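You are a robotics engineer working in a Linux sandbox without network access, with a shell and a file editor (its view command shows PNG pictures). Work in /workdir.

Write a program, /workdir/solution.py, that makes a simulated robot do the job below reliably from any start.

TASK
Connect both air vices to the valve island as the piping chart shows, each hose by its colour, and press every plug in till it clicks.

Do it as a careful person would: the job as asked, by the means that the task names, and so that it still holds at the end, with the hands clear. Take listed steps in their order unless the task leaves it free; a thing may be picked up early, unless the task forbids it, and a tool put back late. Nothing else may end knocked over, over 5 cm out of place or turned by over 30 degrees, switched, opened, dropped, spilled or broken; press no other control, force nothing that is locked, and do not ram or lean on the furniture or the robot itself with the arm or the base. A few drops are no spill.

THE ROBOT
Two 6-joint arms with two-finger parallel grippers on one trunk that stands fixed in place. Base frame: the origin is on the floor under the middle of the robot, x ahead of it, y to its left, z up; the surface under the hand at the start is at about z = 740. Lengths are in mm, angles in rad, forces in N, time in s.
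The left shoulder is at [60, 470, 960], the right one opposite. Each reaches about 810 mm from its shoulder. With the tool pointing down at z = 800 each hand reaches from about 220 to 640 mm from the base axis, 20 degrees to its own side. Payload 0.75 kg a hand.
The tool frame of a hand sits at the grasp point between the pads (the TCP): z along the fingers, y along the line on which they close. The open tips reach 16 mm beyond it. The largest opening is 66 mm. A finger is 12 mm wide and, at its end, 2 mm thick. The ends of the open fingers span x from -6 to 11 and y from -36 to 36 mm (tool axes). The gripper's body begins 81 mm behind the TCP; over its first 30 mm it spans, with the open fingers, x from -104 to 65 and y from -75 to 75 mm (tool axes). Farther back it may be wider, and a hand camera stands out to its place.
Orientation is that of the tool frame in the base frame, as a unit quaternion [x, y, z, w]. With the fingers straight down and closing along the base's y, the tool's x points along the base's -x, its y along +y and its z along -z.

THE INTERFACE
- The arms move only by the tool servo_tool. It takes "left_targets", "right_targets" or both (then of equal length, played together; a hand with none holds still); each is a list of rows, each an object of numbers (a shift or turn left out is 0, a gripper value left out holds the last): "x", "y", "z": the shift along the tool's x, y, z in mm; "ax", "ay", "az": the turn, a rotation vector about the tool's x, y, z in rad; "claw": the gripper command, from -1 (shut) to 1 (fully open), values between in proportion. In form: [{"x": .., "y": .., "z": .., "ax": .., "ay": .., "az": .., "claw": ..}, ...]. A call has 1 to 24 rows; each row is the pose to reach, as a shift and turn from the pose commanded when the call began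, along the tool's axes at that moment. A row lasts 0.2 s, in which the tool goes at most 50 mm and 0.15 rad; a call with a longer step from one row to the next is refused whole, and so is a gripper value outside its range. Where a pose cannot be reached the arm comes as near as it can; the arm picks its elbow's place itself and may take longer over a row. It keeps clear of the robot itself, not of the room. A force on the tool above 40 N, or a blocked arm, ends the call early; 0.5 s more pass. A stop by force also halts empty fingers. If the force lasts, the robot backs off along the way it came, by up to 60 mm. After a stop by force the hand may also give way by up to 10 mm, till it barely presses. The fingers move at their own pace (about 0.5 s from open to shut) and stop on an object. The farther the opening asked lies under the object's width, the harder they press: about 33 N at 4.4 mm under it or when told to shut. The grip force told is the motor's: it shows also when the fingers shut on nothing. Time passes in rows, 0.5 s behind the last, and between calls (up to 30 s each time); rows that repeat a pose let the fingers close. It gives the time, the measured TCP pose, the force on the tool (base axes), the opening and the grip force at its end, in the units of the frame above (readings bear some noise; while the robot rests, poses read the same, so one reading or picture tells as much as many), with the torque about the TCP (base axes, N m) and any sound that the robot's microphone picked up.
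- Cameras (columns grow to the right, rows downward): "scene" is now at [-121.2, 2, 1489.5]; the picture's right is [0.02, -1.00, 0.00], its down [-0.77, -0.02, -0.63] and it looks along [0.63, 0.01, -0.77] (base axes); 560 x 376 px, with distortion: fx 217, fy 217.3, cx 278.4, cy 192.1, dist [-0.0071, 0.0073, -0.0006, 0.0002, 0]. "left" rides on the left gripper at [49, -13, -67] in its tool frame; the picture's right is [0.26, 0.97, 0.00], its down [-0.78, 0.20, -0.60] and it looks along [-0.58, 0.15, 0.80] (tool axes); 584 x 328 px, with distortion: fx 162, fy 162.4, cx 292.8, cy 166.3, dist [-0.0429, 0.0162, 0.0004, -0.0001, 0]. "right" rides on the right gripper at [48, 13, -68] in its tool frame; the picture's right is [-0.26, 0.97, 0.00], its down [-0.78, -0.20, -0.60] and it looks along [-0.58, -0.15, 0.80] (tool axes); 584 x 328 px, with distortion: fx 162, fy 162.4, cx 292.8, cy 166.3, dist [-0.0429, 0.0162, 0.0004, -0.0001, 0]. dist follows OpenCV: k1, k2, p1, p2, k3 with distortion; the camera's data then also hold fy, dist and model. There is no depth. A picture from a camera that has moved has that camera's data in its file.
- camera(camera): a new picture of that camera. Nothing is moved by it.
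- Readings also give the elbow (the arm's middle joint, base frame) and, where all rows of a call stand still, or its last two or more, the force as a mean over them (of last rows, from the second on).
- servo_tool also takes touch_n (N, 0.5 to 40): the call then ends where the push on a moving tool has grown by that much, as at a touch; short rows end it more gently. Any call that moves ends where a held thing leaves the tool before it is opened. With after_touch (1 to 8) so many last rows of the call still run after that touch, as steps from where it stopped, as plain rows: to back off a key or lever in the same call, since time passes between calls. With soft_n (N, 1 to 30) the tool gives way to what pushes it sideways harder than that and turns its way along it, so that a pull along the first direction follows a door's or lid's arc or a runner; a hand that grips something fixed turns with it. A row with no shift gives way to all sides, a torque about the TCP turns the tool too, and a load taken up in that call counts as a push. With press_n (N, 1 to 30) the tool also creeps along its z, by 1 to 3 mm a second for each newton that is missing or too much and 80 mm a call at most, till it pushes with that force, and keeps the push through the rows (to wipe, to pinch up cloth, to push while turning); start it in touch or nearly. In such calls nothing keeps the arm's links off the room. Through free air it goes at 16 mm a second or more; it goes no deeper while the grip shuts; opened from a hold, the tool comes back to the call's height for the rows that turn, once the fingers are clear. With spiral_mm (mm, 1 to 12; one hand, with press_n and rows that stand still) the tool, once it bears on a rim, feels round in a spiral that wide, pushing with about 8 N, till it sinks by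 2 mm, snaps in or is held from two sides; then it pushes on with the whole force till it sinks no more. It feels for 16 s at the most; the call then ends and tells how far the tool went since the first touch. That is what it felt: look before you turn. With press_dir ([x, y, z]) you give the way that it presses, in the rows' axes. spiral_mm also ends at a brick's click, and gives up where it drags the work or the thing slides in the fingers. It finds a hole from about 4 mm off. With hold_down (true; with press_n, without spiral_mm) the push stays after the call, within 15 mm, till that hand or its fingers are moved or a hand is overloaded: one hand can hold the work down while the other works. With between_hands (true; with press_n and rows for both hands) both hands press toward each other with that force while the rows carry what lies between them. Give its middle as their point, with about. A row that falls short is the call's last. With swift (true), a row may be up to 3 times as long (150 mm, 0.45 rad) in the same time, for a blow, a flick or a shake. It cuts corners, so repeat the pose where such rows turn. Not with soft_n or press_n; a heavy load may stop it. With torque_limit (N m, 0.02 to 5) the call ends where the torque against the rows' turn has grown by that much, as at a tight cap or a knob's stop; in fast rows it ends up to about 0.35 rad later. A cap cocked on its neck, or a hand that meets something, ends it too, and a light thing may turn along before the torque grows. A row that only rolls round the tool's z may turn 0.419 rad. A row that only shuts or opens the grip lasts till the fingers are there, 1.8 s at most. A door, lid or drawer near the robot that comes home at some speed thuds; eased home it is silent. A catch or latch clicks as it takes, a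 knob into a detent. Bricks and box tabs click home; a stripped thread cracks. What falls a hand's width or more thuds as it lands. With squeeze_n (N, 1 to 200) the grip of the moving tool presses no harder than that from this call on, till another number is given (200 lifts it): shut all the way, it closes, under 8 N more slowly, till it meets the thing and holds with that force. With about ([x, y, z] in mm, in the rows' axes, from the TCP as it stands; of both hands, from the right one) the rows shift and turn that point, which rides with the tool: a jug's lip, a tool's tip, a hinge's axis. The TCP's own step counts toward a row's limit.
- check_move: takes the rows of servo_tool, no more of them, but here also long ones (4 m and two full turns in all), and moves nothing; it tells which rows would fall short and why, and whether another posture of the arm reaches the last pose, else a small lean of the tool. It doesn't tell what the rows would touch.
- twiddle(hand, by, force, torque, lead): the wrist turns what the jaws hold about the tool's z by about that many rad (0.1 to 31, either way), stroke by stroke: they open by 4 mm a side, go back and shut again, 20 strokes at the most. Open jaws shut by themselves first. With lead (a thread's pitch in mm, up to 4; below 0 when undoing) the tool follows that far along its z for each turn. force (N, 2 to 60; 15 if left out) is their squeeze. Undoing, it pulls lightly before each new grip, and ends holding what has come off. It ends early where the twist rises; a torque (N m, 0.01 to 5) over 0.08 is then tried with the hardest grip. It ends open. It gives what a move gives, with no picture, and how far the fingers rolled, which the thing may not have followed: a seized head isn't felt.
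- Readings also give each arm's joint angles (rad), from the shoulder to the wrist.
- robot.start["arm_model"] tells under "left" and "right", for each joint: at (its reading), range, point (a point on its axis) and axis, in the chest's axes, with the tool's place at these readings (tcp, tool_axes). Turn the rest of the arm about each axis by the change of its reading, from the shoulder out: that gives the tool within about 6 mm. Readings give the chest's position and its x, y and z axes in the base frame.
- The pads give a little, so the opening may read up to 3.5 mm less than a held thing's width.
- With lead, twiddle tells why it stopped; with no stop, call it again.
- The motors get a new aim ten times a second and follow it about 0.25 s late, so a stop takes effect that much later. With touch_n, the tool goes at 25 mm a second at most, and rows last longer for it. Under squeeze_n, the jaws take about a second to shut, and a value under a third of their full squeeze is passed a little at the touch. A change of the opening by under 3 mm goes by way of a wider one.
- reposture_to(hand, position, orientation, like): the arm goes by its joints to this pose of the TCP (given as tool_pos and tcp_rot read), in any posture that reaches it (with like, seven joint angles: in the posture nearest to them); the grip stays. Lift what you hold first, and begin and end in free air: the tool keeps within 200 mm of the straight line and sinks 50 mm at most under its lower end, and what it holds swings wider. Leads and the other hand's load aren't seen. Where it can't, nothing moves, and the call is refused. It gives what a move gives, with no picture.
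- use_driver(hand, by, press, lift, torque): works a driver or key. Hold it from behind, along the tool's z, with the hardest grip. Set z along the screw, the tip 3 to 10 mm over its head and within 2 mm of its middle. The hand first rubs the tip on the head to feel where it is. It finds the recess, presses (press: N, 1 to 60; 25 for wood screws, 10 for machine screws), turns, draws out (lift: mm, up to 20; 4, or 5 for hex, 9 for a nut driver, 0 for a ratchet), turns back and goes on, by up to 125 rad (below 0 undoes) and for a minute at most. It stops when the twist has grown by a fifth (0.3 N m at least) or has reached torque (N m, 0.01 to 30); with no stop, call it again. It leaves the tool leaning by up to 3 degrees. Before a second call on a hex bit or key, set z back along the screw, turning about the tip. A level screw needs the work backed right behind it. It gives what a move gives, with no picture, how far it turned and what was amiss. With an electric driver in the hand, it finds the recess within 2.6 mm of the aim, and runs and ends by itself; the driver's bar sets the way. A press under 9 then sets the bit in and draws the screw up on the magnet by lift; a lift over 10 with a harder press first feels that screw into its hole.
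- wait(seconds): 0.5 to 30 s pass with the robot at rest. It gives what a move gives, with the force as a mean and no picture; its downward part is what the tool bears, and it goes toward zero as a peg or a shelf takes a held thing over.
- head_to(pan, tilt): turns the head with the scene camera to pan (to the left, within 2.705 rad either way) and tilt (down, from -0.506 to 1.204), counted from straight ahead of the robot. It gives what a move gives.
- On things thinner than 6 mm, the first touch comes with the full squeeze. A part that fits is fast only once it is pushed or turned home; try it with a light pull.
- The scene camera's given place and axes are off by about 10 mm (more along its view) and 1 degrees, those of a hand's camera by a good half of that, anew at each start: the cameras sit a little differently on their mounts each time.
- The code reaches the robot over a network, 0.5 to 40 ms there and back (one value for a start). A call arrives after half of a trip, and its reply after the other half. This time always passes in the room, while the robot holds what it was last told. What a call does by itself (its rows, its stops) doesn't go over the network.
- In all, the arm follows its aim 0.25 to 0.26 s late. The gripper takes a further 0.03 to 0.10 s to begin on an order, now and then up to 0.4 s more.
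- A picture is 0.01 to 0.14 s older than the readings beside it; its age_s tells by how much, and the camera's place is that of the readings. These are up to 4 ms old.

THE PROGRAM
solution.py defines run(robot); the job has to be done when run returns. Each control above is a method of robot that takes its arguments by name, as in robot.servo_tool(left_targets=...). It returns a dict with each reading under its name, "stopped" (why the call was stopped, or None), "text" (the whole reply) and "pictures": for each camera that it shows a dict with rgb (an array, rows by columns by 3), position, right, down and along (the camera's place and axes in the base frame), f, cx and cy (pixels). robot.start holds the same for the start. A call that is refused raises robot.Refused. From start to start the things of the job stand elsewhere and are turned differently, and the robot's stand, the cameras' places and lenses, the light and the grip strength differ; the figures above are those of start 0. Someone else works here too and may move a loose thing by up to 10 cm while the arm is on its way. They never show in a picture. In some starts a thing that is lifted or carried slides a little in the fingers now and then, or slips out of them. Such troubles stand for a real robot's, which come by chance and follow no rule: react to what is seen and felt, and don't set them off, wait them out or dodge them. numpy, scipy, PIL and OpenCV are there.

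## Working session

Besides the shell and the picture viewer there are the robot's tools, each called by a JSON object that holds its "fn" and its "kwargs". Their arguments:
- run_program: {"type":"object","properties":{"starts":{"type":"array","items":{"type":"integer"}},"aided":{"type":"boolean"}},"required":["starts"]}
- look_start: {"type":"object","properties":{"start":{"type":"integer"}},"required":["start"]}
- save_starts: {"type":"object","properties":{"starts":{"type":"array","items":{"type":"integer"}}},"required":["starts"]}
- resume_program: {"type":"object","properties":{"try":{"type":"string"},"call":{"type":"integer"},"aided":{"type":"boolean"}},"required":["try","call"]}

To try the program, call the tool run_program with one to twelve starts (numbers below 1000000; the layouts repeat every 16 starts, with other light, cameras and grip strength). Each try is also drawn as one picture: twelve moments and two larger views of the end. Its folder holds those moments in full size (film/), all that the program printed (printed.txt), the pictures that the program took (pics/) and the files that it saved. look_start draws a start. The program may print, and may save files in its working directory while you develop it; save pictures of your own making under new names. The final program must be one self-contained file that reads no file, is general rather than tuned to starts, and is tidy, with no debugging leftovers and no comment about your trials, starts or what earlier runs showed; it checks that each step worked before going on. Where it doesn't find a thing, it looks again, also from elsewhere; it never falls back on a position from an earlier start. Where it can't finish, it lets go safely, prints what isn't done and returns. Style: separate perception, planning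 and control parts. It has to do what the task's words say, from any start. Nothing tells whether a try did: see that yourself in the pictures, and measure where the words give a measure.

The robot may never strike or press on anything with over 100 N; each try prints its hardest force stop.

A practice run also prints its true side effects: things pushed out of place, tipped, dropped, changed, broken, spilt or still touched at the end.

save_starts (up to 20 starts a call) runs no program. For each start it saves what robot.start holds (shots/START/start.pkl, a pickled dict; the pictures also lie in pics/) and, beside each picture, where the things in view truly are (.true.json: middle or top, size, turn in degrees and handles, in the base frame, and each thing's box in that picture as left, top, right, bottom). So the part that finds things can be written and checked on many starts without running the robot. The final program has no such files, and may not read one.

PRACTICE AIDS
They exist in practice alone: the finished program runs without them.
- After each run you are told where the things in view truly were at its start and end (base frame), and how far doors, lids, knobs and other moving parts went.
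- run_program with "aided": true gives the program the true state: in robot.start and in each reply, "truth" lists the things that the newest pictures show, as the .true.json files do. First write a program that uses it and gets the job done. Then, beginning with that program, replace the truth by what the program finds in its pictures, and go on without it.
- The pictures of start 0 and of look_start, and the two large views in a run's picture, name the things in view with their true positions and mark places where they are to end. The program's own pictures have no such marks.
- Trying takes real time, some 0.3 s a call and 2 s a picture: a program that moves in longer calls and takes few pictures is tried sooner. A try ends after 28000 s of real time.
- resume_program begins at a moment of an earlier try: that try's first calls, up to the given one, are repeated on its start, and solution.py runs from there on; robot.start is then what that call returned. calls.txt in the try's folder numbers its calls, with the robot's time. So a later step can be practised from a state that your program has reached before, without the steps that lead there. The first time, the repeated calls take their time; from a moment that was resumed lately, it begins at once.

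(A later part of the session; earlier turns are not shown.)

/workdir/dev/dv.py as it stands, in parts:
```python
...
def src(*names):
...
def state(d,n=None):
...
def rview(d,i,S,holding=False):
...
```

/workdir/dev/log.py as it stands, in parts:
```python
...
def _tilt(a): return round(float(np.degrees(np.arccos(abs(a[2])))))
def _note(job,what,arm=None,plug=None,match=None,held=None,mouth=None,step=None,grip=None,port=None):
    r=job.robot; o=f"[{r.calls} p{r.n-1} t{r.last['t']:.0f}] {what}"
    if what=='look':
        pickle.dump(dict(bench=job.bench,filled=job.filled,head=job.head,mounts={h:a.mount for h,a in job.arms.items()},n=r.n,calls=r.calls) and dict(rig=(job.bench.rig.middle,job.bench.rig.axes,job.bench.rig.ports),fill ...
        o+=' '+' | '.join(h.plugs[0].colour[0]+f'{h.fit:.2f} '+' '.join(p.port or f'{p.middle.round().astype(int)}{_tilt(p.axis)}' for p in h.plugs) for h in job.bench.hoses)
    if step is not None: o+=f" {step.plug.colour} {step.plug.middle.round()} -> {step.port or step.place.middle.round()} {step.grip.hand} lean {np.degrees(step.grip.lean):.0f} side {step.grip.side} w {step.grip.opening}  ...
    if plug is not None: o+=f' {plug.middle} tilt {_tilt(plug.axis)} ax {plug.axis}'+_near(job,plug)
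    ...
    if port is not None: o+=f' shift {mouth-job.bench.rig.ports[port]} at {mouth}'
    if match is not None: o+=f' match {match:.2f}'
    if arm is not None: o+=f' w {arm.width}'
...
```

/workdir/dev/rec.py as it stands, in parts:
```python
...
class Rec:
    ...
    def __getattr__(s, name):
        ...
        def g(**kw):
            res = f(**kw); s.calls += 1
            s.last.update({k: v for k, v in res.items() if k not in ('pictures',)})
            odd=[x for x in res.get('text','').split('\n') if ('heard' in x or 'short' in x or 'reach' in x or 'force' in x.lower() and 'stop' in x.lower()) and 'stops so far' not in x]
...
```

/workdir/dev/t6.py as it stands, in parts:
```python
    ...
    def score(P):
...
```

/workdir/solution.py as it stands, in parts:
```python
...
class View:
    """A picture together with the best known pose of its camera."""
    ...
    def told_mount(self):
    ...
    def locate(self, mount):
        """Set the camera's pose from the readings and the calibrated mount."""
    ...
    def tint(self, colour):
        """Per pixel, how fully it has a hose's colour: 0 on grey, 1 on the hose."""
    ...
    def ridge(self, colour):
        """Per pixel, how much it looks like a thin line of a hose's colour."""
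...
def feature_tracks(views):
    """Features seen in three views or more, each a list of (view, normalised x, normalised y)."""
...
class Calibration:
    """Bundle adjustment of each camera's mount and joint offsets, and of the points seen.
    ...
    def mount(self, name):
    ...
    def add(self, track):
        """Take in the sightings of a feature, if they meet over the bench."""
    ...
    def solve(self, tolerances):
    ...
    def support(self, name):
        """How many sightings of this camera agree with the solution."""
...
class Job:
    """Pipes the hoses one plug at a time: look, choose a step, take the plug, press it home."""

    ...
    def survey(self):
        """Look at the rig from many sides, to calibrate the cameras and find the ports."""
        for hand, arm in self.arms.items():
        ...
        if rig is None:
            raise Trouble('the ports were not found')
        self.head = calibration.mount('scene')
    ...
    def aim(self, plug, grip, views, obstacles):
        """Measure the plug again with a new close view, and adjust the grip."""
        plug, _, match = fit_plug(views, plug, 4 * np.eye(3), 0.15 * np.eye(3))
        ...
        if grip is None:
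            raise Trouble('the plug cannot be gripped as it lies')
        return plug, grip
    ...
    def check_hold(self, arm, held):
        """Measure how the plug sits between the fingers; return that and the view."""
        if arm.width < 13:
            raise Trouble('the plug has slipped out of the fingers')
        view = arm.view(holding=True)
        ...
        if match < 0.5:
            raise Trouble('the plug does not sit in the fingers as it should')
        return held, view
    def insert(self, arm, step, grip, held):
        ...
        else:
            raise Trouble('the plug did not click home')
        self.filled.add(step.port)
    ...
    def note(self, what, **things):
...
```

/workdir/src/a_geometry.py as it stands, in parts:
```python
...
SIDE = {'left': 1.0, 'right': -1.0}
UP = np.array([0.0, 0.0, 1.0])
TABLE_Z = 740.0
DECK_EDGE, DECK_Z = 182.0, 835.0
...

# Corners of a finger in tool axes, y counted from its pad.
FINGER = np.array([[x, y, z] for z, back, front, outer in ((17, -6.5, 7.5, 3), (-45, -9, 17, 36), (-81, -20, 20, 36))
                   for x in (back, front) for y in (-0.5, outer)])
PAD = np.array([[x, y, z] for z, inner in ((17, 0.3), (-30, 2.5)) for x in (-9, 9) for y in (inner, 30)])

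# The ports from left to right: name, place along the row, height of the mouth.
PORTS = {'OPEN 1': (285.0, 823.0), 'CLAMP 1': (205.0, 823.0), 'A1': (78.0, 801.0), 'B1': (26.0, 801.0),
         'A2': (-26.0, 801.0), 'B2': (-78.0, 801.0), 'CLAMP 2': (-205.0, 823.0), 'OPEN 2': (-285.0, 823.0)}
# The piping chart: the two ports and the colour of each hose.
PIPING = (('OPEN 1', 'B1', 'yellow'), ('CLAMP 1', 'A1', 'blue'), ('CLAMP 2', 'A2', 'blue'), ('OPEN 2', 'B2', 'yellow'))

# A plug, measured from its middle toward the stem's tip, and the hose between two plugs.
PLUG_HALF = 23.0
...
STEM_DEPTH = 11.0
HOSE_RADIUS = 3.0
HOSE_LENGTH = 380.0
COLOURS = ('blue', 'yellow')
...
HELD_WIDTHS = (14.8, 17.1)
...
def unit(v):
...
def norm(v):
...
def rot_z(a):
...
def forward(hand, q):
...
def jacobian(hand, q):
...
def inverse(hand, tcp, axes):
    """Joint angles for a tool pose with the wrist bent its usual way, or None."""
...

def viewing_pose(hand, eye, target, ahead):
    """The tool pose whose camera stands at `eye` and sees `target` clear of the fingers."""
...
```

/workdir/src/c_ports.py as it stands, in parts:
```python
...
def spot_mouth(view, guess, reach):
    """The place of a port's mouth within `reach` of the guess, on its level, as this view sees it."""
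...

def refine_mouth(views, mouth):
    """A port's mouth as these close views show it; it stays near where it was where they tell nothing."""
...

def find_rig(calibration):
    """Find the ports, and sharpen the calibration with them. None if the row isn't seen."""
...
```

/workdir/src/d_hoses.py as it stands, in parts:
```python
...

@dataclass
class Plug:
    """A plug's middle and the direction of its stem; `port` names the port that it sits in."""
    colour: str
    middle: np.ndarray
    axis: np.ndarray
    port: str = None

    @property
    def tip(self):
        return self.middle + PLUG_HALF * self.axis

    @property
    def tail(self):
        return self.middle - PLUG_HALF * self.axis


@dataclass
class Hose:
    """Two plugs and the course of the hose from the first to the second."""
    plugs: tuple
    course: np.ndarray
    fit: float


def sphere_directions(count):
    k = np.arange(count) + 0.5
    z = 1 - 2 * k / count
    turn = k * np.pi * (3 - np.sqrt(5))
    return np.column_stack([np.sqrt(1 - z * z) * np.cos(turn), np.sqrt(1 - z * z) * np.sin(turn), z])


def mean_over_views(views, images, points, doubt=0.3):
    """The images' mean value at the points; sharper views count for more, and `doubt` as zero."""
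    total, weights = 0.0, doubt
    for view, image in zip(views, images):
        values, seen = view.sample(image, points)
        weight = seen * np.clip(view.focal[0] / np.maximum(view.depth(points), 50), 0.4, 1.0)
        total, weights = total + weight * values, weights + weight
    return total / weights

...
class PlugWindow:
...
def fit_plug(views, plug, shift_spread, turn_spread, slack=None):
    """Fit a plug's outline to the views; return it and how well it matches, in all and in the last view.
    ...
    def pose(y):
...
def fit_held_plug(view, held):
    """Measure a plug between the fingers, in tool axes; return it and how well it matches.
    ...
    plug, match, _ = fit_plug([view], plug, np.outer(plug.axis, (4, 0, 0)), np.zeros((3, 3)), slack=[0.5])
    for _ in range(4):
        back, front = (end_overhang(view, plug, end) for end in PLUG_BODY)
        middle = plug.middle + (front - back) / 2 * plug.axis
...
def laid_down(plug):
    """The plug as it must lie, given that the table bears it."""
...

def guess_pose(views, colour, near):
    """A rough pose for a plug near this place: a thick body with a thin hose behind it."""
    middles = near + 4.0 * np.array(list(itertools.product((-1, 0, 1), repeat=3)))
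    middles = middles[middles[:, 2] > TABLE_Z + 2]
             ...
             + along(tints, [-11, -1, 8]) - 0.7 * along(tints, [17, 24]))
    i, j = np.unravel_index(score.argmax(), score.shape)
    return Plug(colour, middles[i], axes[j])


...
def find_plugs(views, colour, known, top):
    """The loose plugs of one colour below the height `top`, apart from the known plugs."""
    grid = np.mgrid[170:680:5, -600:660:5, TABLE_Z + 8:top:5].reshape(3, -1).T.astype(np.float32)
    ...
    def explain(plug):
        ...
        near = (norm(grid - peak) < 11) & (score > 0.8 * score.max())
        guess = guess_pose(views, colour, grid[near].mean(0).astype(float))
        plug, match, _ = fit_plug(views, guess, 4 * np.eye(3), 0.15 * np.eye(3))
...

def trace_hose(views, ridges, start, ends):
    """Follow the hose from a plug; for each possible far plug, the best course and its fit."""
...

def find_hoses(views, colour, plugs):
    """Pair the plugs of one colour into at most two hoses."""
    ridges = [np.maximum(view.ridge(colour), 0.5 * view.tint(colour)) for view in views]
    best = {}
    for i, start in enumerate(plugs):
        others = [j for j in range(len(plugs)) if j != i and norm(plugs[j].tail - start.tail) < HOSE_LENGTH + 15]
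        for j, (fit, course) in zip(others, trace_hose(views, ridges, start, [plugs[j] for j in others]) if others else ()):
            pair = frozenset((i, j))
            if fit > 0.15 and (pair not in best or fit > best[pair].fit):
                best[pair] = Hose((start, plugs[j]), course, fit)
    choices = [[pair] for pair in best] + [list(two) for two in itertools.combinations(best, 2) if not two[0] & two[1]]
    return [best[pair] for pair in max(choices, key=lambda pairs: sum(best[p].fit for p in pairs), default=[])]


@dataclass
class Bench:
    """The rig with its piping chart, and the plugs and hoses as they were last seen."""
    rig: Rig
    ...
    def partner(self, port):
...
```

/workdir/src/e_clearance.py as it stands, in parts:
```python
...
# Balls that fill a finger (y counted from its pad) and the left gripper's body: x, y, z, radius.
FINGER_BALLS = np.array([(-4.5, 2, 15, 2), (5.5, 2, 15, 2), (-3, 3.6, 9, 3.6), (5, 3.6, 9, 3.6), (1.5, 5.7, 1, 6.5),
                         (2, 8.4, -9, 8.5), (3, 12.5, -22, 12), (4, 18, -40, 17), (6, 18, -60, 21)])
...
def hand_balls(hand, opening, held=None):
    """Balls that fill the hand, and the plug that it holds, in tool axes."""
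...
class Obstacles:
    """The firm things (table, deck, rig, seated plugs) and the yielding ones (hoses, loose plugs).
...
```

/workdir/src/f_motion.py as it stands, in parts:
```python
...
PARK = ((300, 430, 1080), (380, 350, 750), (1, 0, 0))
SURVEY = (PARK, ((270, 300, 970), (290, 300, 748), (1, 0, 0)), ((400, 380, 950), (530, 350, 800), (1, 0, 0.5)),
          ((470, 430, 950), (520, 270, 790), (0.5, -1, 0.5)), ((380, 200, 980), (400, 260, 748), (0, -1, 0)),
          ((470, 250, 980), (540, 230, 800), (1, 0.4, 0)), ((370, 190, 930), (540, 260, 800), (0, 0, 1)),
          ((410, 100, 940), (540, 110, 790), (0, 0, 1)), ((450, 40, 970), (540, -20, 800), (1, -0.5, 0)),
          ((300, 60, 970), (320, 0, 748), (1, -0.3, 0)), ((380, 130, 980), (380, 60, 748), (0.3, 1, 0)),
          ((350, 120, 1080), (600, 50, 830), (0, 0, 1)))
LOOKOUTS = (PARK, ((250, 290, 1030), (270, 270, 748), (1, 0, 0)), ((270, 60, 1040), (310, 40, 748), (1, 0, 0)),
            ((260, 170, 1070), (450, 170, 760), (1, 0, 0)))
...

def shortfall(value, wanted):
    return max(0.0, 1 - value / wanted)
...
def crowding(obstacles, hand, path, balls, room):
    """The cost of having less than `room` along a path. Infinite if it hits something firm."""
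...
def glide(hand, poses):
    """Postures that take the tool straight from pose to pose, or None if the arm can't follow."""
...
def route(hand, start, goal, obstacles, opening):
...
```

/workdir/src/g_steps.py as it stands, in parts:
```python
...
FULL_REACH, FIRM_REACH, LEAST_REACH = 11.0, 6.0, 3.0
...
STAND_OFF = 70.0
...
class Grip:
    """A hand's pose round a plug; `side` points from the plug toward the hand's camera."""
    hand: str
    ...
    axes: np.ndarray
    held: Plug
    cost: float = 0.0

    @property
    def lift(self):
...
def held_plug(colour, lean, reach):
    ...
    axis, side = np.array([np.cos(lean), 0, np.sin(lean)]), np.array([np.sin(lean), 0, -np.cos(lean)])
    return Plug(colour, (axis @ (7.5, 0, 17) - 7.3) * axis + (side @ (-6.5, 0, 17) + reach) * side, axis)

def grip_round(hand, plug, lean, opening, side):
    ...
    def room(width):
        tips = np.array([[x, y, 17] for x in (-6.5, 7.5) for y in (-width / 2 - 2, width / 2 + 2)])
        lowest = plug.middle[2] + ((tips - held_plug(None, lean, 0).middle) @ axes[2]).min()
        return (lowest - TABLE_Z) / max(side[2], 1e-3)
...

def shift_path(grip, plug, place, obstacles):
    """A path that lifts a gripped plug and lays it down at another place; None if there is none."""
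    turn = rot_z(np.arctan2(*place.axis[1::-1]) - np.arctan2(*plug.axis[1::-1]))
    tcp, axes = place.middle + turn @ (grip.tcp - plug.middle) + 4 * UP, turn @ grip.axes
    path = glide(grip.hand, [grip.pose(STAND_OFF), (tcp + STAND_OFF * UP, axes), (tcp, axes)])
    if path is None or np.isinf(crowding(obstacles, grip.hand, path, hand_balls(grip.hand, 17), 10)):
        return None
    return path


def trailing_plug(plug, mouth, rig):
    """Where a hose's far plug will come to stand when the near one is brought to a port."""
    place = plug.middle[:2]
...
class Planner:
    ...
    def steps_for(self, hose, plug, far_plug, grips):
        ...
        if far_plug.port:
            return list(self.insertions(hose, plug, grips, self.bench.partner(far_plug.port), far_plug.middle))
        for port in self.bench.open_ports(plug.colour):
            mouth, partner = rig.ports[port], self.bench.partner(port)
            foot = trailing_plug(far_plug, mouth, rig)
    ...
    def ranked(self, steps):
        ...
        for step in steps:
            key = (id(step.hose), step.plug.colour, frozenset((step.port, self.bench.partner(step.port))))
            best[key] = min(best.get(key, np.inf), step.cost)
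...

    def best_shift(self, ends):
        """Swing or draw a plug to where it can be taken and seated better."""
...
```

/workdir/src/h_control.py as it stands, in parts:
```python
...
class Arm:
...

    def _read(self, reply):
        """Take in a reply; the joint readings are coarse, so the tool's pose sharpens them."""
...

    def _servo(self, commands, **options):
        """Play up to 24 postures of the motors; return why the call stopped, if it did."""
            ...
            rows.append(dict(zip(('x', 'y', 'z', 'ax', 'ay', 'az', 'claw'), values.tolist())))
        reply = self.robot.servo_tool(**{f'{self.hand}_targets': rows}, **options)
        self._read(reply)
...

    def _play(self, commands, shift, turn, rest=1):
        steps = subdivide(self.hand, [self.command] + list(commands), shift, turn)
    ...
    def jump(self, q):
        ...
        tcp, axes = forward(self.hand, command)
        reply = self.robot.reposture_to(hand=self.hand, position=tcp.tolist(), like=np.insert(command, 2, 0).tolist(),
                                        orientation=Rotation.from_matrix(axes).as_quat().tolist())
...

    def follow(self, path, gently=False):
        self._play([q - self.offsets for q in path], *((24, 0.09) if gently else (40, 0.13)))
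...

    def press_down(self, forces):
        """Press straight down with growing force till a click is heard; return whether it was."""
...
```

View /workdir/v/a.png

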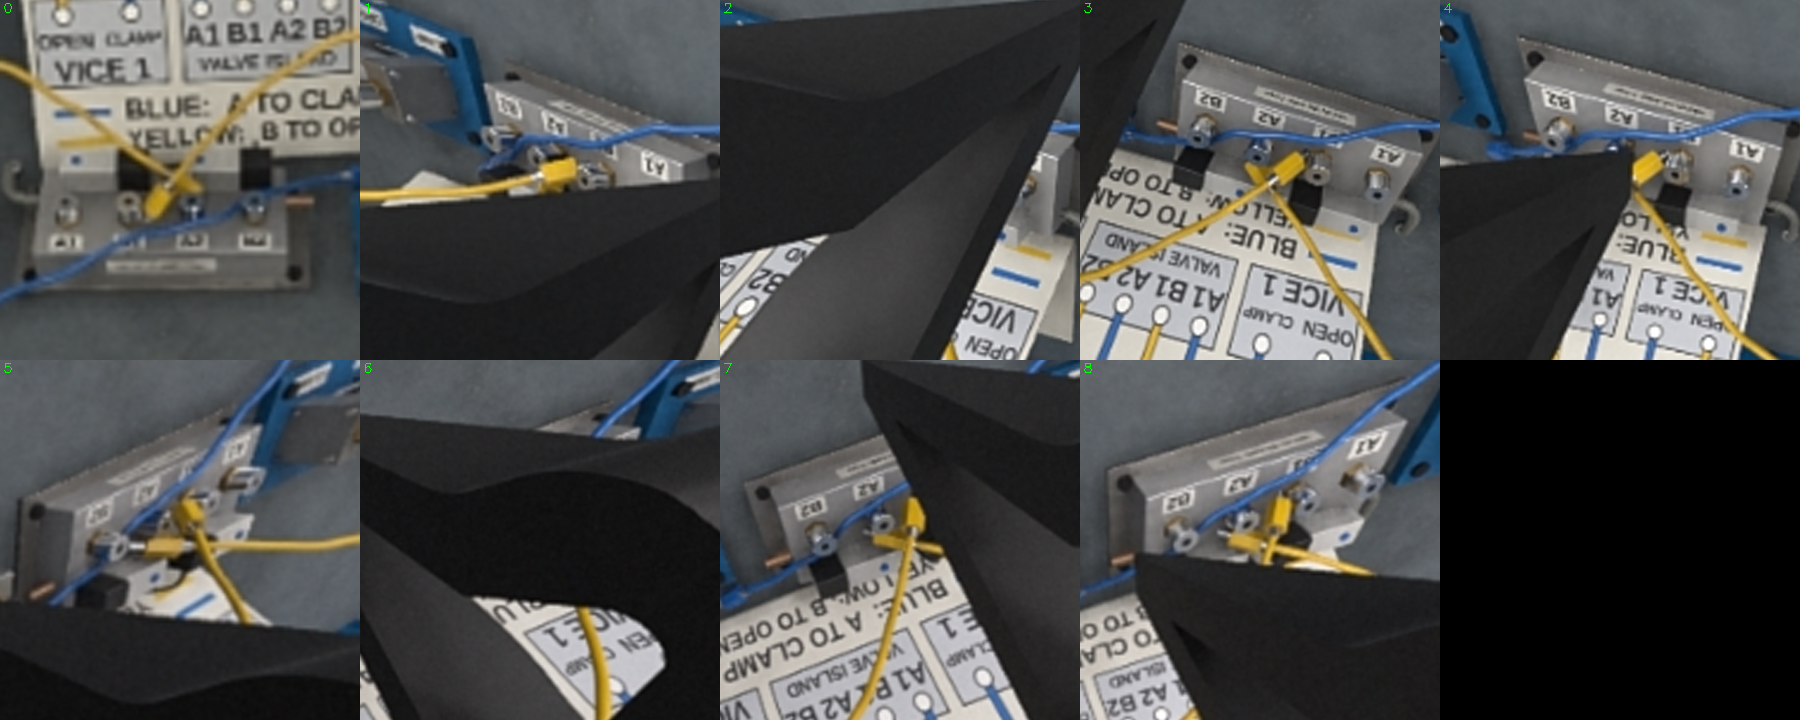

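```bash
cd /workdir && cp -r src /tmp/src_v1 && python3 - <<'E'
def edit(p,*pairs):
    s=open(p).read()
    for a,b in pairs:
        if isinstance(a,tuple):
            i=s.index(a[0]); j=s.index(a[1],i) if a[1] else len(s); s=s[:i]+b+s[j:]
        else:
            assert s.count(a)==1,(p,a,s.count(a)); s=s.replace(a,b)
    open(p,'w').write(s)

edit('src/c_ports.py',(('def refine_mouth','def find_rig'),'''def row_offset(views, mouths):
    """How far these open ports lie from where they were, as close views show them; none where they tell nothing."""
    normal, pull = np.diag(np.array([2.0, 2.0, 1.0]) ** -2), np.zeros(3)
    for view, mouth in itertools.product(views, mouths):
        sight = mouth - view.place
        spot, fit = spot_mouth(view, mouth, 8) if norm(sight) < 170 and unit(sight)[2] < -0.27 else (None, 0.0)
        if fit > 0.65:
            across = (np.eye(3) - np.outer(unit(sight), unit(sight))) / (0.004 * norm(sight)) ** 2
            normal, pull = normal + across, pull + across @ (spot - mouth)
    return np.linalg.solve(normal, pull)


'''))

edit('src/d_hoses.py',
('''    course: np.ndarray
    fit: float
''','''    course: np.ndarray
    fit: float

    def lies_on(self, other):
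        """Whether it crosses the other hose and is the upper one there."""
        own, others = (np.vstack([hose.plugs[0].tip, hose.plugs[0].middle, hose.course, hose.plugs[1].middle,
                                  hose.plugs[1].tip]) for hose in (self, other))
        gaps = norm(own[:, None, :2] - others[:, :2])
        i, j = np.unravel_index(gaps.argmin(), gaps.shape)
        return gaps[i, j] < 10 and own[max(i - 3, 0):i + 4, 2].mean() > others[max(j - 3, 0):j + 4, 2].mean() + 1
'''),
(('def guess_pose','    middles = near'),'''def guess_poses(views, colour, near):
    """Rough poses for a plug near this place: a thick body with a thin hose behind it.

    Where another hose passes its stem it may as well point the other way, which gives a second pose.
    """
'''),
('''    i, j = np.unravel_index(score.argmax(), score.shape)
    return Plug(colour, middles[i], axes[j])
''','''    turned = score * (axes @ axes[score.max(0).argmax()] < 0)
    places = [np.unravel_index(part.argmax(), part.shape) for part in (score, turned) if part.max() >= 0.75 * score.max()]
    return [Plug(colour, middles[i], axes[j]) for i, j in places]
'''),
('''    """The loose plugs of one colour below the height `top`, apart from the known plugs."""''',
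 '''    """The loose plugs of one colour below the height `top`, apart from the known ones; each a list of its possible poses."""'''),
(("        guess = guess_pose(views","def trace_hose"),'''        fits = [fit_plug(views, guess, 4 * np.eye(3), 0.15 * np.eye(3))[:2]
                for guess in guess_poses(views, colour, grid[near].mean(0).astype(float))]
        poses = [laid_down(plug) for plug, match in sorted(fits, key=lambda fit: -fit[1]) if match > 0.5]
        support[:, norm(grid - peak) < 12] = 0
        if poses and all(norm(poses[0].middle - other.middle) > 13 for other in known + sum(found, [])):
            found.append(poses)
            explain(poses[0])
    return found


'''),
(('def find_hoses','@dataclass\nclass Bench'),'''def find_hoses(views, colour, plugs):
    """Pair the plugs of one colour, each given by its possible poses, into at most two hoses."""
    ridges = [np.maximum(view.ridge(colour), 0.5 * view.tint(colour)) for view in views]
    poses = [(k, pose) for k, own in enumerate(plugs) for pose in own]
    best = {}
    for i, start in poses:
        ends = [(j, end) for j, end in poses if j != i and norm(end.tail - start.tail) < HOSE_LENGTH + 15]
        traces = trace_hose(views, ridges, start, [end for _, end in ends]) if ends else []
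        for (j, end), (fit, course) in zip(ends, traces):
            pair = frozenset((i, j))
            if fit > 0.15 and (pair not in best or fit > best[pair].fit):
                best[pair] = Hose((start, end), course, fit)
    choices = [[pair] for pair in best] + [list(two) for two in itertools.combinations(best, 2) if not two[0] & two[1]]
    return [best[pair] for pair in max(choices, key=lambda pairs: sum(best[p].fit for p in pairs), default=[])]


'''),
(('@dataclass\nclass Bench',None),'''@dataclass
class Bench:
    """The rig, and the plugs and hoses as they were last seen."""
    rig: Rig
    plugs: list
    hoses: list

    @property
    def filled(self):
        return {plug.port for plug in self.plugs if plug.port}

    @property
    def unfinished(self):
        return [hose for hose in self.hoses if not all(plug.port for plug in hose.plugs)]

    def is_clear(self):
        """Whether a hose is plainly seen for each connection that is still to be made."""
        return sum(hose.fit > 0.45 for hose in self.unfinished) == sum(not {a, b} <= self.filled for a, b, _ in PIPING)

    def open_ports(self, colour):
        """The ports of those connections of a colour that are not begun."""
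        return [port for *pair, own in PIPING if own == colour and not self.filled & set(pair) for port in pair]


def seated_plug(rig, port):
    colour = next(colour for *pair, colour in PIPING if port in pair)
    return Plug(colour, rig.ports[port] + (PLUG_HALF - STEM_DEPTH) * UP, -UP, port)


def shows_plug(views, rig, port):
    """Whether the views show a plug of the right colour in a port."""
    plug = seated_plug(rig, port)
    return mean_over_views(views, [view.tint(plug.colour) for view in views], plug.middle[None])[0] > 0.3


def see_bench(views, rig, filled):
    """Find the loose plugs and all hoses, given which ports are filled."""
    bench = Bench(rig, [], [])
    for colour in COLOURS:
        pairs = [[seated_plug(rig, port) for port in pair if port in filled] for *pair, own in PIPING if own == colour]
        seated = sum(pairs, [])
        loose = find_plugs(views, colour, seated, 880) if len(seated) < 4 else []
        hoses = find_hoses(views, colour, [pair for pair in pairs if len(pair) == 1] + loose)
        hoses = sorted(hoses, key=lambda hose: -hose.fit)[:sum(len(pair) < 2 for pair in pairs)]
        bench.plugs += seated + [plug for hose in hoses for plug in hose.plugs if plug.port is None]
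        bench.hoses += hoses + [hose for pair in pairs if len(pair) == 2
                                for hose in find_hoses(views, colour, [[plug] for plug in pair])]
    return bench
'''))

edit('src/a_geometry.py',
("('OPEN 2', 'B2', 'yellow'))\n","('OPEN 2', 'B2', 'yellow'))\nPARTNER = {port: other for *pair, _ in PIPING for port, other in (pair, pair[::-1])}\n"),
("# Corners of a finger in tool axes, y counted from its pad.\n","# Corners of a finger and of its pad in tool axes, y counted from the pad; then a fingertip's back and front corner.\n"),
("for y in (inner, 30)])\n","for y in (inner, 30)])\nTIP_CORNERS = np.array([(-3.5, 0, 17), (7.5, 0, 17)])\n"))

edit('src/e_clearance.py',("(-4.5, 2, 15, 2), (5.5, 2, 15, 2), (-3, 3.6, 9, 3.6)","(-2, 2, 15, 2), (5.5, 2, 15, 2), (-2, 3.6, 9, 3.6)"))

edit('src/f_motion.py',
(('LOOKOUTS = ','def shortfall'),'''LOOKOUTS = (PARK, ((250, 290, 1030), (280, 270, 748), (1, 0, 0)), ((270, 60, 1040), (320, 40, 748), (1, 0, 0)),
            ((310, 180, 1080), (540, 160, 780), (1, 0, 0)))
MORE_LOOKOUTS = (((400, 380, 1110), (560, 300, 780), (1, 0, 0)), ((400, 100, 1130), (590, 40, 780), (1, 0, 0)),
                 ((310, 190, 1040), (300, 150, 748), (0.3, -1, 0)), ((250, 400, 1010), (270, 390, 748), (1, 0, 0)))


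def lookout(hand, view, shift=(0, 0, 0)):
    """The posture for one of the views above, mirrored for the right hand; None if it is out of reach."""
    eye, target, ahead = np.multiply(view, (1.0, SIDE[hand], 1.0))
    return inverse(hand, *viewing_pose(hand, eye + shift, target + shift, ahead))


'''))

edit('src/g_steps.py',
("    held: Plug\n    cost: float = 0.0\n","    held: Plug\n    cost: float = 0.0\n    on_hose: bool = False\n"),
('''"""A hand's pose round a plug; `side` points from the plug toward the hand's camera."""''','''"""A hand's pose round a plug or its hose; `side` points from there toward the hand's camera."""'''),
("(axis @ (7.5, 0, 17) - 7.3) * axis + (side @ (-6.5, 0, 17) + reach) * side","(axis @ TIP_CORNERS[1] - 7.3) * axis + (side @ TIP_CORNERS[0] + reach) * side"),
("        tips = np.array([[x, y, 17] for x in (-6.5, 7.5) for y in (-width / 2 - 2, width / 2 + 2)])\n",
 "        tips = np.vstack([TIP_CORNERS + (0, y, 0) for y in (-width / 2 - 2, width / 2 + 2)])\n"),
(('def shift_path','def trailing_plug'),'''def shift_path(grip, plug, place, obstacles):
    """A path that lifts a gripped plug and lays it down at another place; None if there is none."""
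    turn = rot_z(np.arctan2(*place.axis[1::-1]) - np.arctan2(*plug.axis[1::-1]))
    tcp, axes = place.middle + turn @ (grip.tcp - plug.middle) + 4 * UP, turn @ grip.axes
    lifted = grip.pose(STAND_OFF)
    path = glide(grip.hand, [lifted, (np.r_[tcp[:2], max(lifted[0][2], tcp[2] + 50)], axes), (tcp, axes)])
    if path is None or np.isinf(crowding(obstacles, grip.hand, path, hand_balls(grip.hand, 17), 10)):
        return None
    return path


'''),
("self.bench.partner(far_plug.port)","PARTNER[far_plug.port]"),
("self.bench.partner(port)","PARTNER[port]"),
("self.bench.partner(step.port)","PARTNER[step.port]"),
(('    def best_shift',None),'''    def plug_grips(self, hose, plug):
        return self.grips(plug, Obstacles(self.bench, plug), LEAST_REACH)

    def hose_grips(self, hose, plug):
        """Grips on the hose a little behind a plug."""
        course = hose.course if hose.plugs[0] is plug else hose.course[::-1]
        obstacles, grips = Obstacles(self.bench, plug, carried=hose), []
        for k in (4, 7, 11):
            middle = np.r_[course[k, :2], max(course[k, 2], TABLE_Z + HOSE_RADIUS + 0.5)]
            piece = Plug(plug.colour, middle, unit(course[k - 2] - course[k + 2]))
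            grips += [replace(grip, cost=grip.cost + k / 4, on_hose=True)
                      for grip in self.grips(piece, obstacles, LEAST_REACH)]
        return grips

    def places(self, plug, far_plug):
        """Places on the open table to which a plug can be swung or drawn, each with where the far plug then is."""
        swings = (0.3, 0.6, 1.0, 1.5, 2.0) if far_plug.port else (0.2, 0.4, 0.8, 1.3)
        for swing, draw in itertools.product(np.r_[swings, np.negative(swings)], (0,) if far_plug.port else (0, 150)):
            span = rot_z(swing) @ (plug.middle - far_plug.middle) * (1, 1, 0)
            middle = far_plug.middle + unit(span) * (ARCH_SPAN if far_plug.port else norm(span) + draw)
            axis = rot_z(swing) @ plug.axis
            place = Plug(plug.colour, np.r_[middle[:2], TABLE_Z + max(8, 3 - PLUG_HALF * axis[2])], axis)
            if DECK_EDGE + 100 < middle[0] < self.bench.rig.middle[0] - 90:
                yield place, replace(far_plug, middle=far_plug.middle + draw * unit(span))

    def best_shift(self, ends, grips_on):
        """Move a plug to where it can be taken and seated better."""
        steps = []
        for hose, plug, far_plug in ends:
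            grips = sorted(grips_on(hose, plug), key=lambda grip: grip.cost)[:16]
            obstacles = Obstacles(self.bench, plug, carried=hose)
            for place, drawn in self.places(plug, far_plug):
                grip = next((grip for grip in grips if shift_path(grip, plug, place, obstacles) is not None), None)
                if grip is not None:
                    outlook = [step.cost for step in self.steps_for(hose, place, drawn, self.imagined_grips(place))]
                    cost = grip.cost + min(outlook + [20.0]) + norm(place.middle - plug.middle) / 200
                    steps.append(Step(hose, plug, grip, cost, place=place))
        return min(steps, key=lambda step: step.cost, default=None)

    def turn(self, hose, plug, far_plug):
        """When a plug's turn comes: hoses that no other lies on, then plugs that lie on the rig, then hoses begun."""
        pinned = any(other.lies_on(hose) for other in self.bench.unfinished if other is not hose)
        on_table = (plug.middle - self.bench.rig.middle) @ self.bench.rig.axes[:, 0] < -45
        return pinned, on_table, far_plug.port is None

    def next_step(self):
        """Seat a plug whose turn it is, or move it first, by its hose if need be. None if nothing goes."""
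        groups = {}
        for hose in self.bench.unfinished:
            for plug, far_plug in (hose.plugs, hose.plugs[::-1]):
                if plug.port is None:
                    groups.setdefault(self.turn(hose, plug, far_plug), []).append((hose, plug, far_plug))
        for _, ends in sorted(groups.items()):
            step = (self.best_insertion(ends) or self.best_shift(ends, self.plug_grips)
                    or self.best_shift(ends, self.hose_grips))
            if step is not None:
                return step
        return None
'''))

edit('src/h_control.py',
('''    def _servo(self, commands''','''    def _call(self, control, **arguments):
        try:
            reply = control(**arguments)
        except self.robot.Refused as refusal:
            raise Trouble(f'a move of the {self.hand} arm was refused: {refusal}') from None
        self._read(reply)
        return reply['stopped']

    def _servo(self, commands'''),
(("        reply = self.robot.servo_tool","    def _play"),'''        stopped = self._call(self.robot.servo_tool, **{f'{self.hand}_targets': rows}, **options)
        self.command = self.motors if stopped or options else commands[-1]
        return stopped

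'''),
(("        reply = self.robot.reposture_to","    def follow"),'''        stopped = self._call(self.robot.reposture_to, hand=self.hand, position=tcp.tolist(),
                             orientation=Rotation.from_matrix(axes).as_quat().tolist(),
                             like=np.insert(command, 2, 0).tolist())
        self.command = self.motors if stopped else command

'''),
('''    def _read(self, reply):''','''    def posture_for(self, tcp, axes):
        q = inverse(self.hand, tcp, axes)
        if q is None:
            raise Trouble(f'the {self.hand} arm cannot reach {tcp.round()}')
        return q

    def _read(self, reply):'''),
("for _ in range(4):\n            aim","for _ in range(6):\n            aim"),
(("    def press_down","    def view"),'''    def press_down(self, forces, travel):
        """Press straight down with growing force till a click is heard or the tool has gone too far."""
        start, q, place = self.command, self.posture, self.pose[0]
        per_newton = self.GIVE * (jacobian(self.hand, q)[:3].T @ -UP) / 1000 + self._rates(-UP) / 6
        for force in forces:
            if self.clicked or norm(self.pose[0] - place) > travel or self._servo([start + force * per_newton] * 3):
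                break

'''))
E
cat > src/i_job.py <<'E'


# ======================================================================================
# The job
# ======================================================================================

class Job:
    """Pipes the hoses one plug at a time: look, choose a step, take the plug, press it home."""
    ROUNDS = 26

    def __init__(self, robot):
        self.robot = robot
        self.arms = {hand: Arm(robot, hand) for hand in SIDE}
        self.head = self.bench = None
        self.views, self.filled, self.setbacks = [], set(), []
        self.trail = []

    def scene_view(self):
        view = View('scene', self.robot.camera(camera='scene')['pictures']['scene'])
        return view.locate(self.head or view.told_mount())

    def tour(self, spots, shift=(0, 0, 0)):
        """Take a view from each spot with each hand's camera."""
        views = []
        for hand, arm in self.arms.items():
            for q in (lookout(hand, spot, shift) for spot in spots):
                if q is not None:
                    arm.follow([q])
                    views.append(arm.view())
            arm.follow([lookout(hand, PARK)])
        return views

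    def survey(self):
        """Look at the rig from many sides, to calibrate the cameras and find the ports."""
        for hand, arm in self.arms.items():
            arm.jump(lookout(hand, PARK))
        self.robot.head_to(pan=0.0, tilt=0.9)
        views = [self.scene_view()]
        for shift in ((0, 0, 0), (20, 40, 20), (-20, -40, 30)):
            views += self.tour(SURVEY, shift)
            calibration = Calibration(views)
            for track in feature_tracks(views):
                calibration.add(track)
            calibration.solve((20, 8, 3, 1.2))
            rig = find_rig(calibration)
            self.note('survey', calibration=calibration)
            if rig is not None and all(calibration.support(hand) > 100 for hand in SIDE):
                break
        else:
            raise Trouble('the ports were not found')
        self.head = calibration.mount('scene')
        for hand, arm in self.arms.items():
            arm.calibrate(calibration.mount(hand))
        self.bench = Bench(rig, [], [])

    def look(self, thoroughly):
        """Find the plugs and hoses anew, from further spots too if anything is in doubt."""
        rig = self.bench.rig
        self.views = [self.scene_view()] + self.tour(LOOKOUTS)
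        if not thoroughly and all(shows_plug(self.views, rig, port) for port in self.filled):
            self.bench = see_bench(self.views, rig, self.filled)
            if self.bench.is_clear():
                return
        self.views += self.tour(MORE_LOOKOUTS)
        self.filled = {port for port in self.filled if shows_plug(self.views, rig, port)}
        self.bench = see_bench(self.views, rig, self.filled)

    def go(self, arm, goal, obstacles):
        arm.follow(route(arm.hand, arm.posture, goal, obstacles, arm.opening))

    def park(self, arm):
        park = lookout(arm.hand, PARK)
        self.go(arm, park, Obstacles(self.bench))
        arm.opening = 66.0
        arm.follow([park])
        arm.jump(park)

    def aim(self, plug, grip, views, obstacles):
        """Measure the plug again with a new close view, and adjust the grip."""
        plug, _, match = fit_plug(views, plug, 4 * np.eye(3), 0.15 * np.eye(3))
        reversed_match = fit_plug(views, replace(plug, axis=-plug.axis), 4 * np.eye(3), 0.15 * np.eye(3))[2]
        self.note('aim', plug=plug, match=match, other=reversed_match)
        if match < max(0.6, reversed_match - 0.03):
            raise Trouble('the plug does not lie as it was seen')
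        plug = laid_down(plug)
        grip = adjusted_grip(grip, plug, obstacles)
        if grip is None:
            raise Trouble('the plug cannot be gripped as it lies')
        return plug, grip

    def approach(self, arm, step):
        """Bring the open hand near a step's plug, checking on the way; return the plug and the grip as they then are."""
        plug, grip = step.plug, step.grip
        obstacles, all_round = Obstacles(self.bench, plug), Obstacles(self.bench)
        if not grip.on_hose:
            self.go(arm, side_view(grip, plug, all_round), all_round)
            self.views.append(arm.view())
            plug, grip = self.aim(plug, grip, self.views, obstacles)
        arm.opening = grip.opening
        self.go(arm, arm.posture_for(*grip.pose(STAND_OFF)), obstacles)
        if not grip.on_hose:
            arm.settle(arm.posture_for(*grip.pose(25)), -grip.lift, 6.0)
            self.views.append(arm.view())
            plug, grip = self.aim(plug, grip, self.views, obstacles)
        return plug, grip

    def take(self, arm, plug, grip):
        """Grip and lift a plug; return it in tool axes."""
        arm.settle(arm.posture_for(*grip.pose(20)), -grip.lift, 1.0)
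        arm.advance(arm.posture_for(*grip.pose(-2 if grip.reach < FULL_REACH else 0)))
        self.note('down', arm=arm, grip=grip)
        arm.set_opening(0.0)
        tcp, axes = arm.pose
        held = Plug(plug.colour, (plug.middle - tcp) @ axes * (1, 0, 1), unit(plug.axis @ axes * (1, 0, 1)))
        self.note('shut', arm=arm, held=held)
        thinnest, thickest = (2, 2 * HOSE_RADIUS + 1) if grip.on_hose else (HELD_WIDTHS[0] - 1, HELD_WIDTHS[1] + 2)
        if not thinnest < arm.width < thickest:
            raise Trouble(f'the fingers shut to {arm.width} mm, so the grip has missed')
        self.trail = [arm.posture_for(*grip.pose(away)) for away in (4, 25, STAND_OFF)]
        arm.follow(self.trail[1:], gently=True)
        return held

    def carry(self, arm, path):
        if path is None:
            raise Trouble('there is no way on with this grip')
        self.trail += path
        arm.follow(path, gently=True)

    def check_hold(self, arm, held):
        """Measure how the plug sits between the fingers; return that and the view."""
        if arm.width < HELD_WIDTHS[0] - 2:
            raise Trouble('the plug has slipped out of the fingers')
        view = arm.view(holding=True)
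        held, match = fit_held_plug(view, held)
        self.note('hold', arm=arm, held=held, match=match)
        if match < 0.5:
            raise Trouble('the plug does not sit in the fingers as it should')
        return held, view

    def insert(self, arm, step, grip, held):
        """Carry the held plug to its port, feel for the bore, and press it in till it clicks."""
        ports = self.bench.rig.ports
        mouth = ports[step.port]
        self.carry(arm, carry_path(arm.hand, grip.pose(STAND_OFF), held, mouth, step.heading, step.far_plug,
                                   Obstacles(self.bench, step.plug, step.port, step.hose)))

        def posture(height, back=0.0):
            return arm.posture_for(*port_pose(held, mouth, step.heading, height, back))

        for radius in (4, 5, 6):
            views = []
            for height in (30, 15):
                arm.settle(posture(height), -UP, 4.0)
                held, view = self.check_hold(arm, held)
                views.append(view)
            mouth = ports[step.port] + row_offset(views, [ports[port] for port in ports if port not in self.filled])
            self.note('mouth', port=step.port, mouth=mouth)
            arm.settle(posture(6), -UP, 0.7)
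            self.note('over', arm=arm, held=held, mouth=mouth)
            arm.clicked = False
            arm.feel_for_bore(radius)
            self.note('felt', arm=arm, held=held, mouth=mouth)
            tcp, axes = arm.pose
            tip = tcp + axes @ held.tip - mouth
            if norm(tip[:2]) < 7 and 3 < -tip[2] < STEM_DEPTH + 4:
                arm.press_down((8, 14, 18, 22, 26), STEM_DEPTH)
                self.note('pressed', arm=arm, held=held, mouth=mouth)
            if arm.clicked:
                break
            tcp, axes = arm.pose
            arm.follow([arm.posture_for(tcp + 25 * UP, axes), posture(HOVER)], gently=True)
        else:
            raise Trouble('the plug did not click home')
        self.filled.add(step.port)
        self.trail = []
        print(f'A {held.colour} plug has clicked into {step.port}.')
        arm.relax()
        arm.set_opening(RELEASE_OPENING)
        tcp, axes = arm.pose
        arm.follow([arm.posture_for(tcp - 25 * axes[:, 2], axes), posture(25, 50), posture(HOVER, 90)], gently=True)

    def shift(self, arm, step, plug, grip):
        """Lay the lifted plug down at its new place."""
        path = shift_path(grip, plug, step.place, Obstacles(self.bench, step.plug, carried=step.hose))
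        self.carry(arm, path)
        self.trail = []
        arm.set_opening(grip.opening)
        arm.follow(path[:-5:-1])

    def let_go(self, arm):
        """Take what the hand still holds back along its trail to where it lay, and open the fingers."""
        trail, self.trail = self.trail, []
        try:
            arm.relax()
            if trail and arm.width > 2:
                nearest = np.argmin([norm(forward(arm.hand, q)[0] - arm.pose[0]) for q in trail])
                arm.follow(trail[nearest::-1], gently=True)
        except Trouble as trouble:
            print(f'Setback: {trouble}.')
        arm.set_opening(max(arm.opening, RELEASE_OPENING))

    def do(self, step):
        """Carry out a step and park the hand; return whether the step went as planned."""
        arm, done = self.arms[step.grip.hand], True
        try:
            plug, grip = self.approach(arm, step)
            held = self.take(arm, plug, grip)
            if step.port:
                self.insert(arm, step, grip, held)
            else:
                self.shift(arm, step, plug, grip)
        except Trouble as trouble:
            print(f'Setback: {trouble}.')
            self.setbacks.append((arm.hand, step.plug.middle))
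            self.let_go(arm)
            done = False
        self.park(arm)
        return done

    def pipe(self):
        """Work till every port is seen filled, or till nothing more can be done."""
        smooth, idle = True, 0
        for _ in range(self.ROUNDS):
            try:
                if not smooth:
                    for arm in self.arms.values():
                        self.park(arm)
                self.look(thoroughly=not smooth)
                self.note('look')
                if len(self.filled) == len(PORTS):
                    return
                step = Planner(self.bench, self.setbacks).next_step()
                self.note('step', step=step)
                idle = idle + 1 if step is None else 0
                if idle > 2:
                    return
                smooth = step is not None and self.do(step)
            except Trouble as trouble:
                print(f'Setback: {trouble}.')
                smooth = False

    def report(self):
        missing = [f'{a} to {b} ({colour})' for a, b, colour in PIPING if not {a, b} <= self.filled]
        print('Not done: ' + ', '.join(missing) + '.' if missing else 'All four hoses are connected.')


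def run(robot):
    job = Job(robot)
    try:
        job.survey()
        job.pipe()
    except Trouble as trouble:
        print(f'Stopped: {trouble}.')
    job.report()
E
python3 - <<'E'
p='/workdir/dev/log.py'; s=open(p).read()
s=s.replace("grip=None,port=None):","grip=None,port=None,other=None,calibration=None):")
s=s.replace("    if what=='look':","    if calibration is not None: o+=f' support {[calibration.support(h) for h in calibration.names]}'\n    if what=='look':\n        o+=f' views {len(job.views)} seated '+str([round(float(mean_over_views(job.views,[v.tint(seated_plug(job.bench.rig,p).colour) for v in job.views],seated_plug(job.bench.rig,p).middle[None])[0]),2) for p in PORTS if p in job.filled])")
s=s.replace("dict(bench=job.bench,filled=job.filled,head=job.head,mounts={h:a.mount for h,a in job.arms.items()},n=r.n,calls=r.calls) and dict(","dict(nv=len(job.views),")
s=s.replace("{step.grip.hand} lean","{step.grip.hand}{' HOSE' if step.grip.on_hose else ''} lean")
s=s.replace("o+=f' match {match:.2f}'","o+=f' match {match:.2f}'+(f' rev {other:.2f}' if other is not None else '')")
open(p,'w').write(s)
E
cat > mk.sh <<'E'
#!/bin/bash
cd /workdir; if [ "$1" = final ]; then cat src/*.py | grep -v '^ *self\.note(' > solution.py; else cat src/*.py dev/rec.py dev/log.py $@ > solution.py; fi; python3 -c "import ast;ast.parse(open('/workdir/solution.py').read())"; wc -l solution.py
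E
./mk.sh; sed -i "s/see_bench(vs,S\['rig'\],PIPING,/see_bench(vs,S['rig'],/; s/s=P.best_shift(\[(h,p,o)\]); print(' shift',s and (s.place,s.cost))/t0=time.time(); s=P.best_shift([(h,p,o)],P.hose_grips); print(' shift',s and (s.place,s.cost,s.grip.hand,s.grip.tcp,s.grip.side),time.time()-t0)/" dev/x4.py
cat > dev/x4.py <<'E'
exec(open('/workdir/dev/dv.py').read()); exec(src('a','b','c','d','e','f','g'))
d='/workdir/runs/013_start2'
for n in (34,47,63,76,92,105,118):
    t0=time.time(); S=state(d,n); vs=[rview(d,j,S) for j in range(n-9,n)]; b=see_bench(vs,S['rig'],S['filled']); t1=time.time()
    P=Planner(b,[]); print(n,b.is_clear(),[shows_plug(vs,b.rig,p) for p in PORTS])
    for h in b.hoses:
        print('   ',h.plugs[0].colour,round(h.fit,2),[(p.port or (p.middle.round(),p.axis,P.turn(h,p,o))) for p,o in (h.plugs,h.plugs[::-1])])
    s=P.next_step(); print('  =>',s and (s.plug.middle.round(),s.port or s.place.middle.round(),round(s.cost,1),s.grip.hand,s.grip.on_hose,s.grip.tcp.round(),s.grip.side),round(t1-t0,1),round(time.time()-t1,1))
E
python3 dev/x4.py 2>&1 | sed 's/array//g; s/np\.//g; s/float64//g'
```

```text
1863 solution.py
34 True [False_, False_, False_, False_, False_, False_, False_, False_]
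    blue 0.78 [(([ 270., -131.,  748.]), ([-0.39, -0.92,  0.  ]), (False, True_, True)), (([342., 282., 748.]), ([-0.08,  1.  , -0.  ]), (False, True_, True))]
    blue 0.78 [(([254., 178., 748.]), ([ 0.03,  1.  , -0.  ]), (False, True_, True)), (([ 230., -247.,  748.]), ([-0.06, -1.  , -0.  ]), (False, True_, True))]
    yellow 0.73 [(([ 321., -210.,  748.]), ([-0.14, -0.99,  0.  ]), (True, True_, True)), (([314., 213., 748.]), ([-0.11,  0.99, -0.  ]), (True, True_, True))]
    yellow 0.72 [(([ 393., -175.,  748.]), ([ 0.01, -1.  , -0.  ]), (False, True_, True)), (([400., 249., 748.]), ([ 0.02,  1.  , -0.  ]), (False, True_, True))]
  => (([400., 249., 748.]), 'OPEN 1', (2.7), 'left', False, ([400., 241., 756.]), ([-0.01,  0.  ,  1.  ])) 10.6 3.9
47 True [True_, False_, False_, False_, False_, False_, False_, False_]
    blue 0.79 [(([ 270., -131.,  748.]), ([-0.39, -0.92,  0.  ]), (False, True_, True)), (([342., 282., 748.]), ([-0.08,  1.  , -0.  ]), (False, True_, True))]
    blue 0.75 [(([ 230., -247.,  748.]), ([-0.06, -1.  , -0.  ]), (False, True_, True)), (([254., 178., 748.]), ([ 0.04,  1.  , -0.  ]), (False, True_, True))]
    yellow 0.74 [(([314., 213., 748.]), ([-0.11,  0.99, -0.  ]), (True, True_, True)), (([ 321., -210.,  748.]), ([-0.14, -0.99,  0.  ]), (True, True_, True))]
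    yellow 0.71 [(([412., 101., 757.]), ([-0.64, -0.35, -0.68]), (False, True_, False)), 'OPEN 1']
  => (([412., 101., 757.]), 'B1', (1.9), 'left', False, ([414., 103., 766.]), ([-0.64, -0.25,  0.73])) 10.3 0.3
63 True [True_, False_, False_, False_, False_, False_, False_, False_]
    blue 0.78 [(([342., 283., 748.]), ([-0.07,  1.  , -0.  ]), (False, True_, True)), (([ 270., -131.,  748.]), ([-0.39, -0.92,  0.  ]), (False, True_, True))]
    blue 0.77 [(([254., 179., 748.]), ([0.04, 1.  , 0.  ]), (False, True_, True)), (([ 230., -247.,  748.]), ([-0.06, -1.  , -0.  ]), (False, True_, True))]
    yellow 0.74 [(([314., 214., 748.]), ([-0.11,  0.99, -0.  ]), (True, True_, True)), (([ 321., -210.,  748.]), ([-0.13, -0.99, -0.  ]), (True, True_, True))]
    yellow 0.63 [(([538.,  81., 815.]), ([-0.13, -0.74, -0.65]), (False, False_, False)), 'OPEN 1']
  => (([538.,  81., 815.]), ([381., 112., 758.]), (3.2), 'left', True, ([545., 129., 868.]), ([-0.58, -0.52,  0.62])) 11.9 0.8
76 True [True_, False_, False_, False_, False_, False_, False_, True_]
    blue 0.8 [(([378., 213., 748.]), ([-0.,  1., -0.]), (False, True_, True)), (([ 272., -190.,  748.]), ([-0.47, -0.88, -0.  ]), (False, True_, True))]
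    blue 0.76 [(([ 231., -248.,  748.]), ([-0.06, -1.  ,  0.  ]), (False, True_, True)), (([255., 178., 748.]), ([ 0.04,  1.  , -0.  ]), (False, True_, True))]
    yellow 0.74 [(([339.,   2., 753.]), ([-0.71,  0.52, -0.47]), (True, True_, False)), 'OPEN 2']
    yellow 0.63 [(([527.,  49., 799.]), ([-0.2 , -0.83, -0.52]), (False, False_, False)), 'OPEN 1']
  => (([527.,  49., 799.]), ([368., 119., 755.]), (3.7), 'left', True, ([538., 103., 841.]), ([-0.49, -0.49,  0.72])) 11.4 0.8
92 True [True_, False_, False_, False_, False_, False_, False_, True_]
    blue 0.77 [(([254., 178., 748.]), ([0.05, 1.  , 0.  ]), (False, True_, True)), (([ 230., -247.,  748.]), ([-0.06, -1.  ,  0.  ]), (False, True_, True))]
    blue 0.64 [(([ 578., -105.,  755.]), ([ 0.45, -0.83, -0.33]), (True, False_, True)), (([408., 267., 748.]), ([-0.31,  0.95, -0.  ]), (True, True_, True))]
    yellow 0.66 ['OPEN 2', (([507.,  67., 801.]), ([-0.29,  0.58, -0.76]), (False, False_, False))]
    yellow 0.64 [(([540.,  80., 814.]), ([-0.09, -0.73, -0.68]), (False, False_, False)), 'OPEN 1']
  => (([507.,  67., 801.]), ([355.,   3., 760.]), (3.2), 'left', True, ([524.,  25., 859.]), ([-0.59,  0.56,  0.58])) 11.5 1.7
105 False [True_, False_, False_, False_, False_, False_, False_, True_]
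    blue 0.77 [(([301., -52., 748.]), ([-0.34, -0.94, -0.  ]), (False, True_, True)), (([479., 324., 795.]), ([0.6 , 0.71, 0.37]), (False, False_, True))]
    yellow 0.64 ['OPEN 2', (([508.,  67., 801.]), ([-0.38,  0.57, -0.72]), (False, False_, False))]
    yellow 0.63 [(([526.,  49., 800.]), ([-0.24, -0.81, -0.53]), (True, False_, False)), 'OPEN 1']
  => (([508.,  67., 801.]), ([356.,   3., 760.]), (3.3), 'left', True, ([531.,  28., 855.]), ([-0.39,  0.63,  0.67])) 13.0 0.9
118 True [True_, False_, False_, False_, False_, False_, True_, True_]
    blue 0.63 ['CLAMP 2', (([443., 156., 755.]), ([-0.05,  0.91, -0.41]), (False, True_, False))]
    blue 0.61 [(([569., -93., 760.]), ([ 0.4 , -0.86, -0.31]), (True, False_, True)), (([394., 274., 748.]), ([-0.24,  0.97, -0.  ]), (True, True_, True))]
    yellow 0.61 [(([525.,  49., 800.]), ([-0.38, -0.83, -0.41]), (True, False_, False)), 'OPEN 1']
    yellow 0.58 [(([506.,  66., 800.]), ([ 0.07,  0.73, -0.67]), (False, False_, False)), 'OPEN 2']
  => (([506.,  66., 800.]), ([355.,   2., 759.]), (6.2), 'right', True, ([524.,  31., 849.]), ([-0.73,  0.02,  0.68])) 11.5 0.8
```

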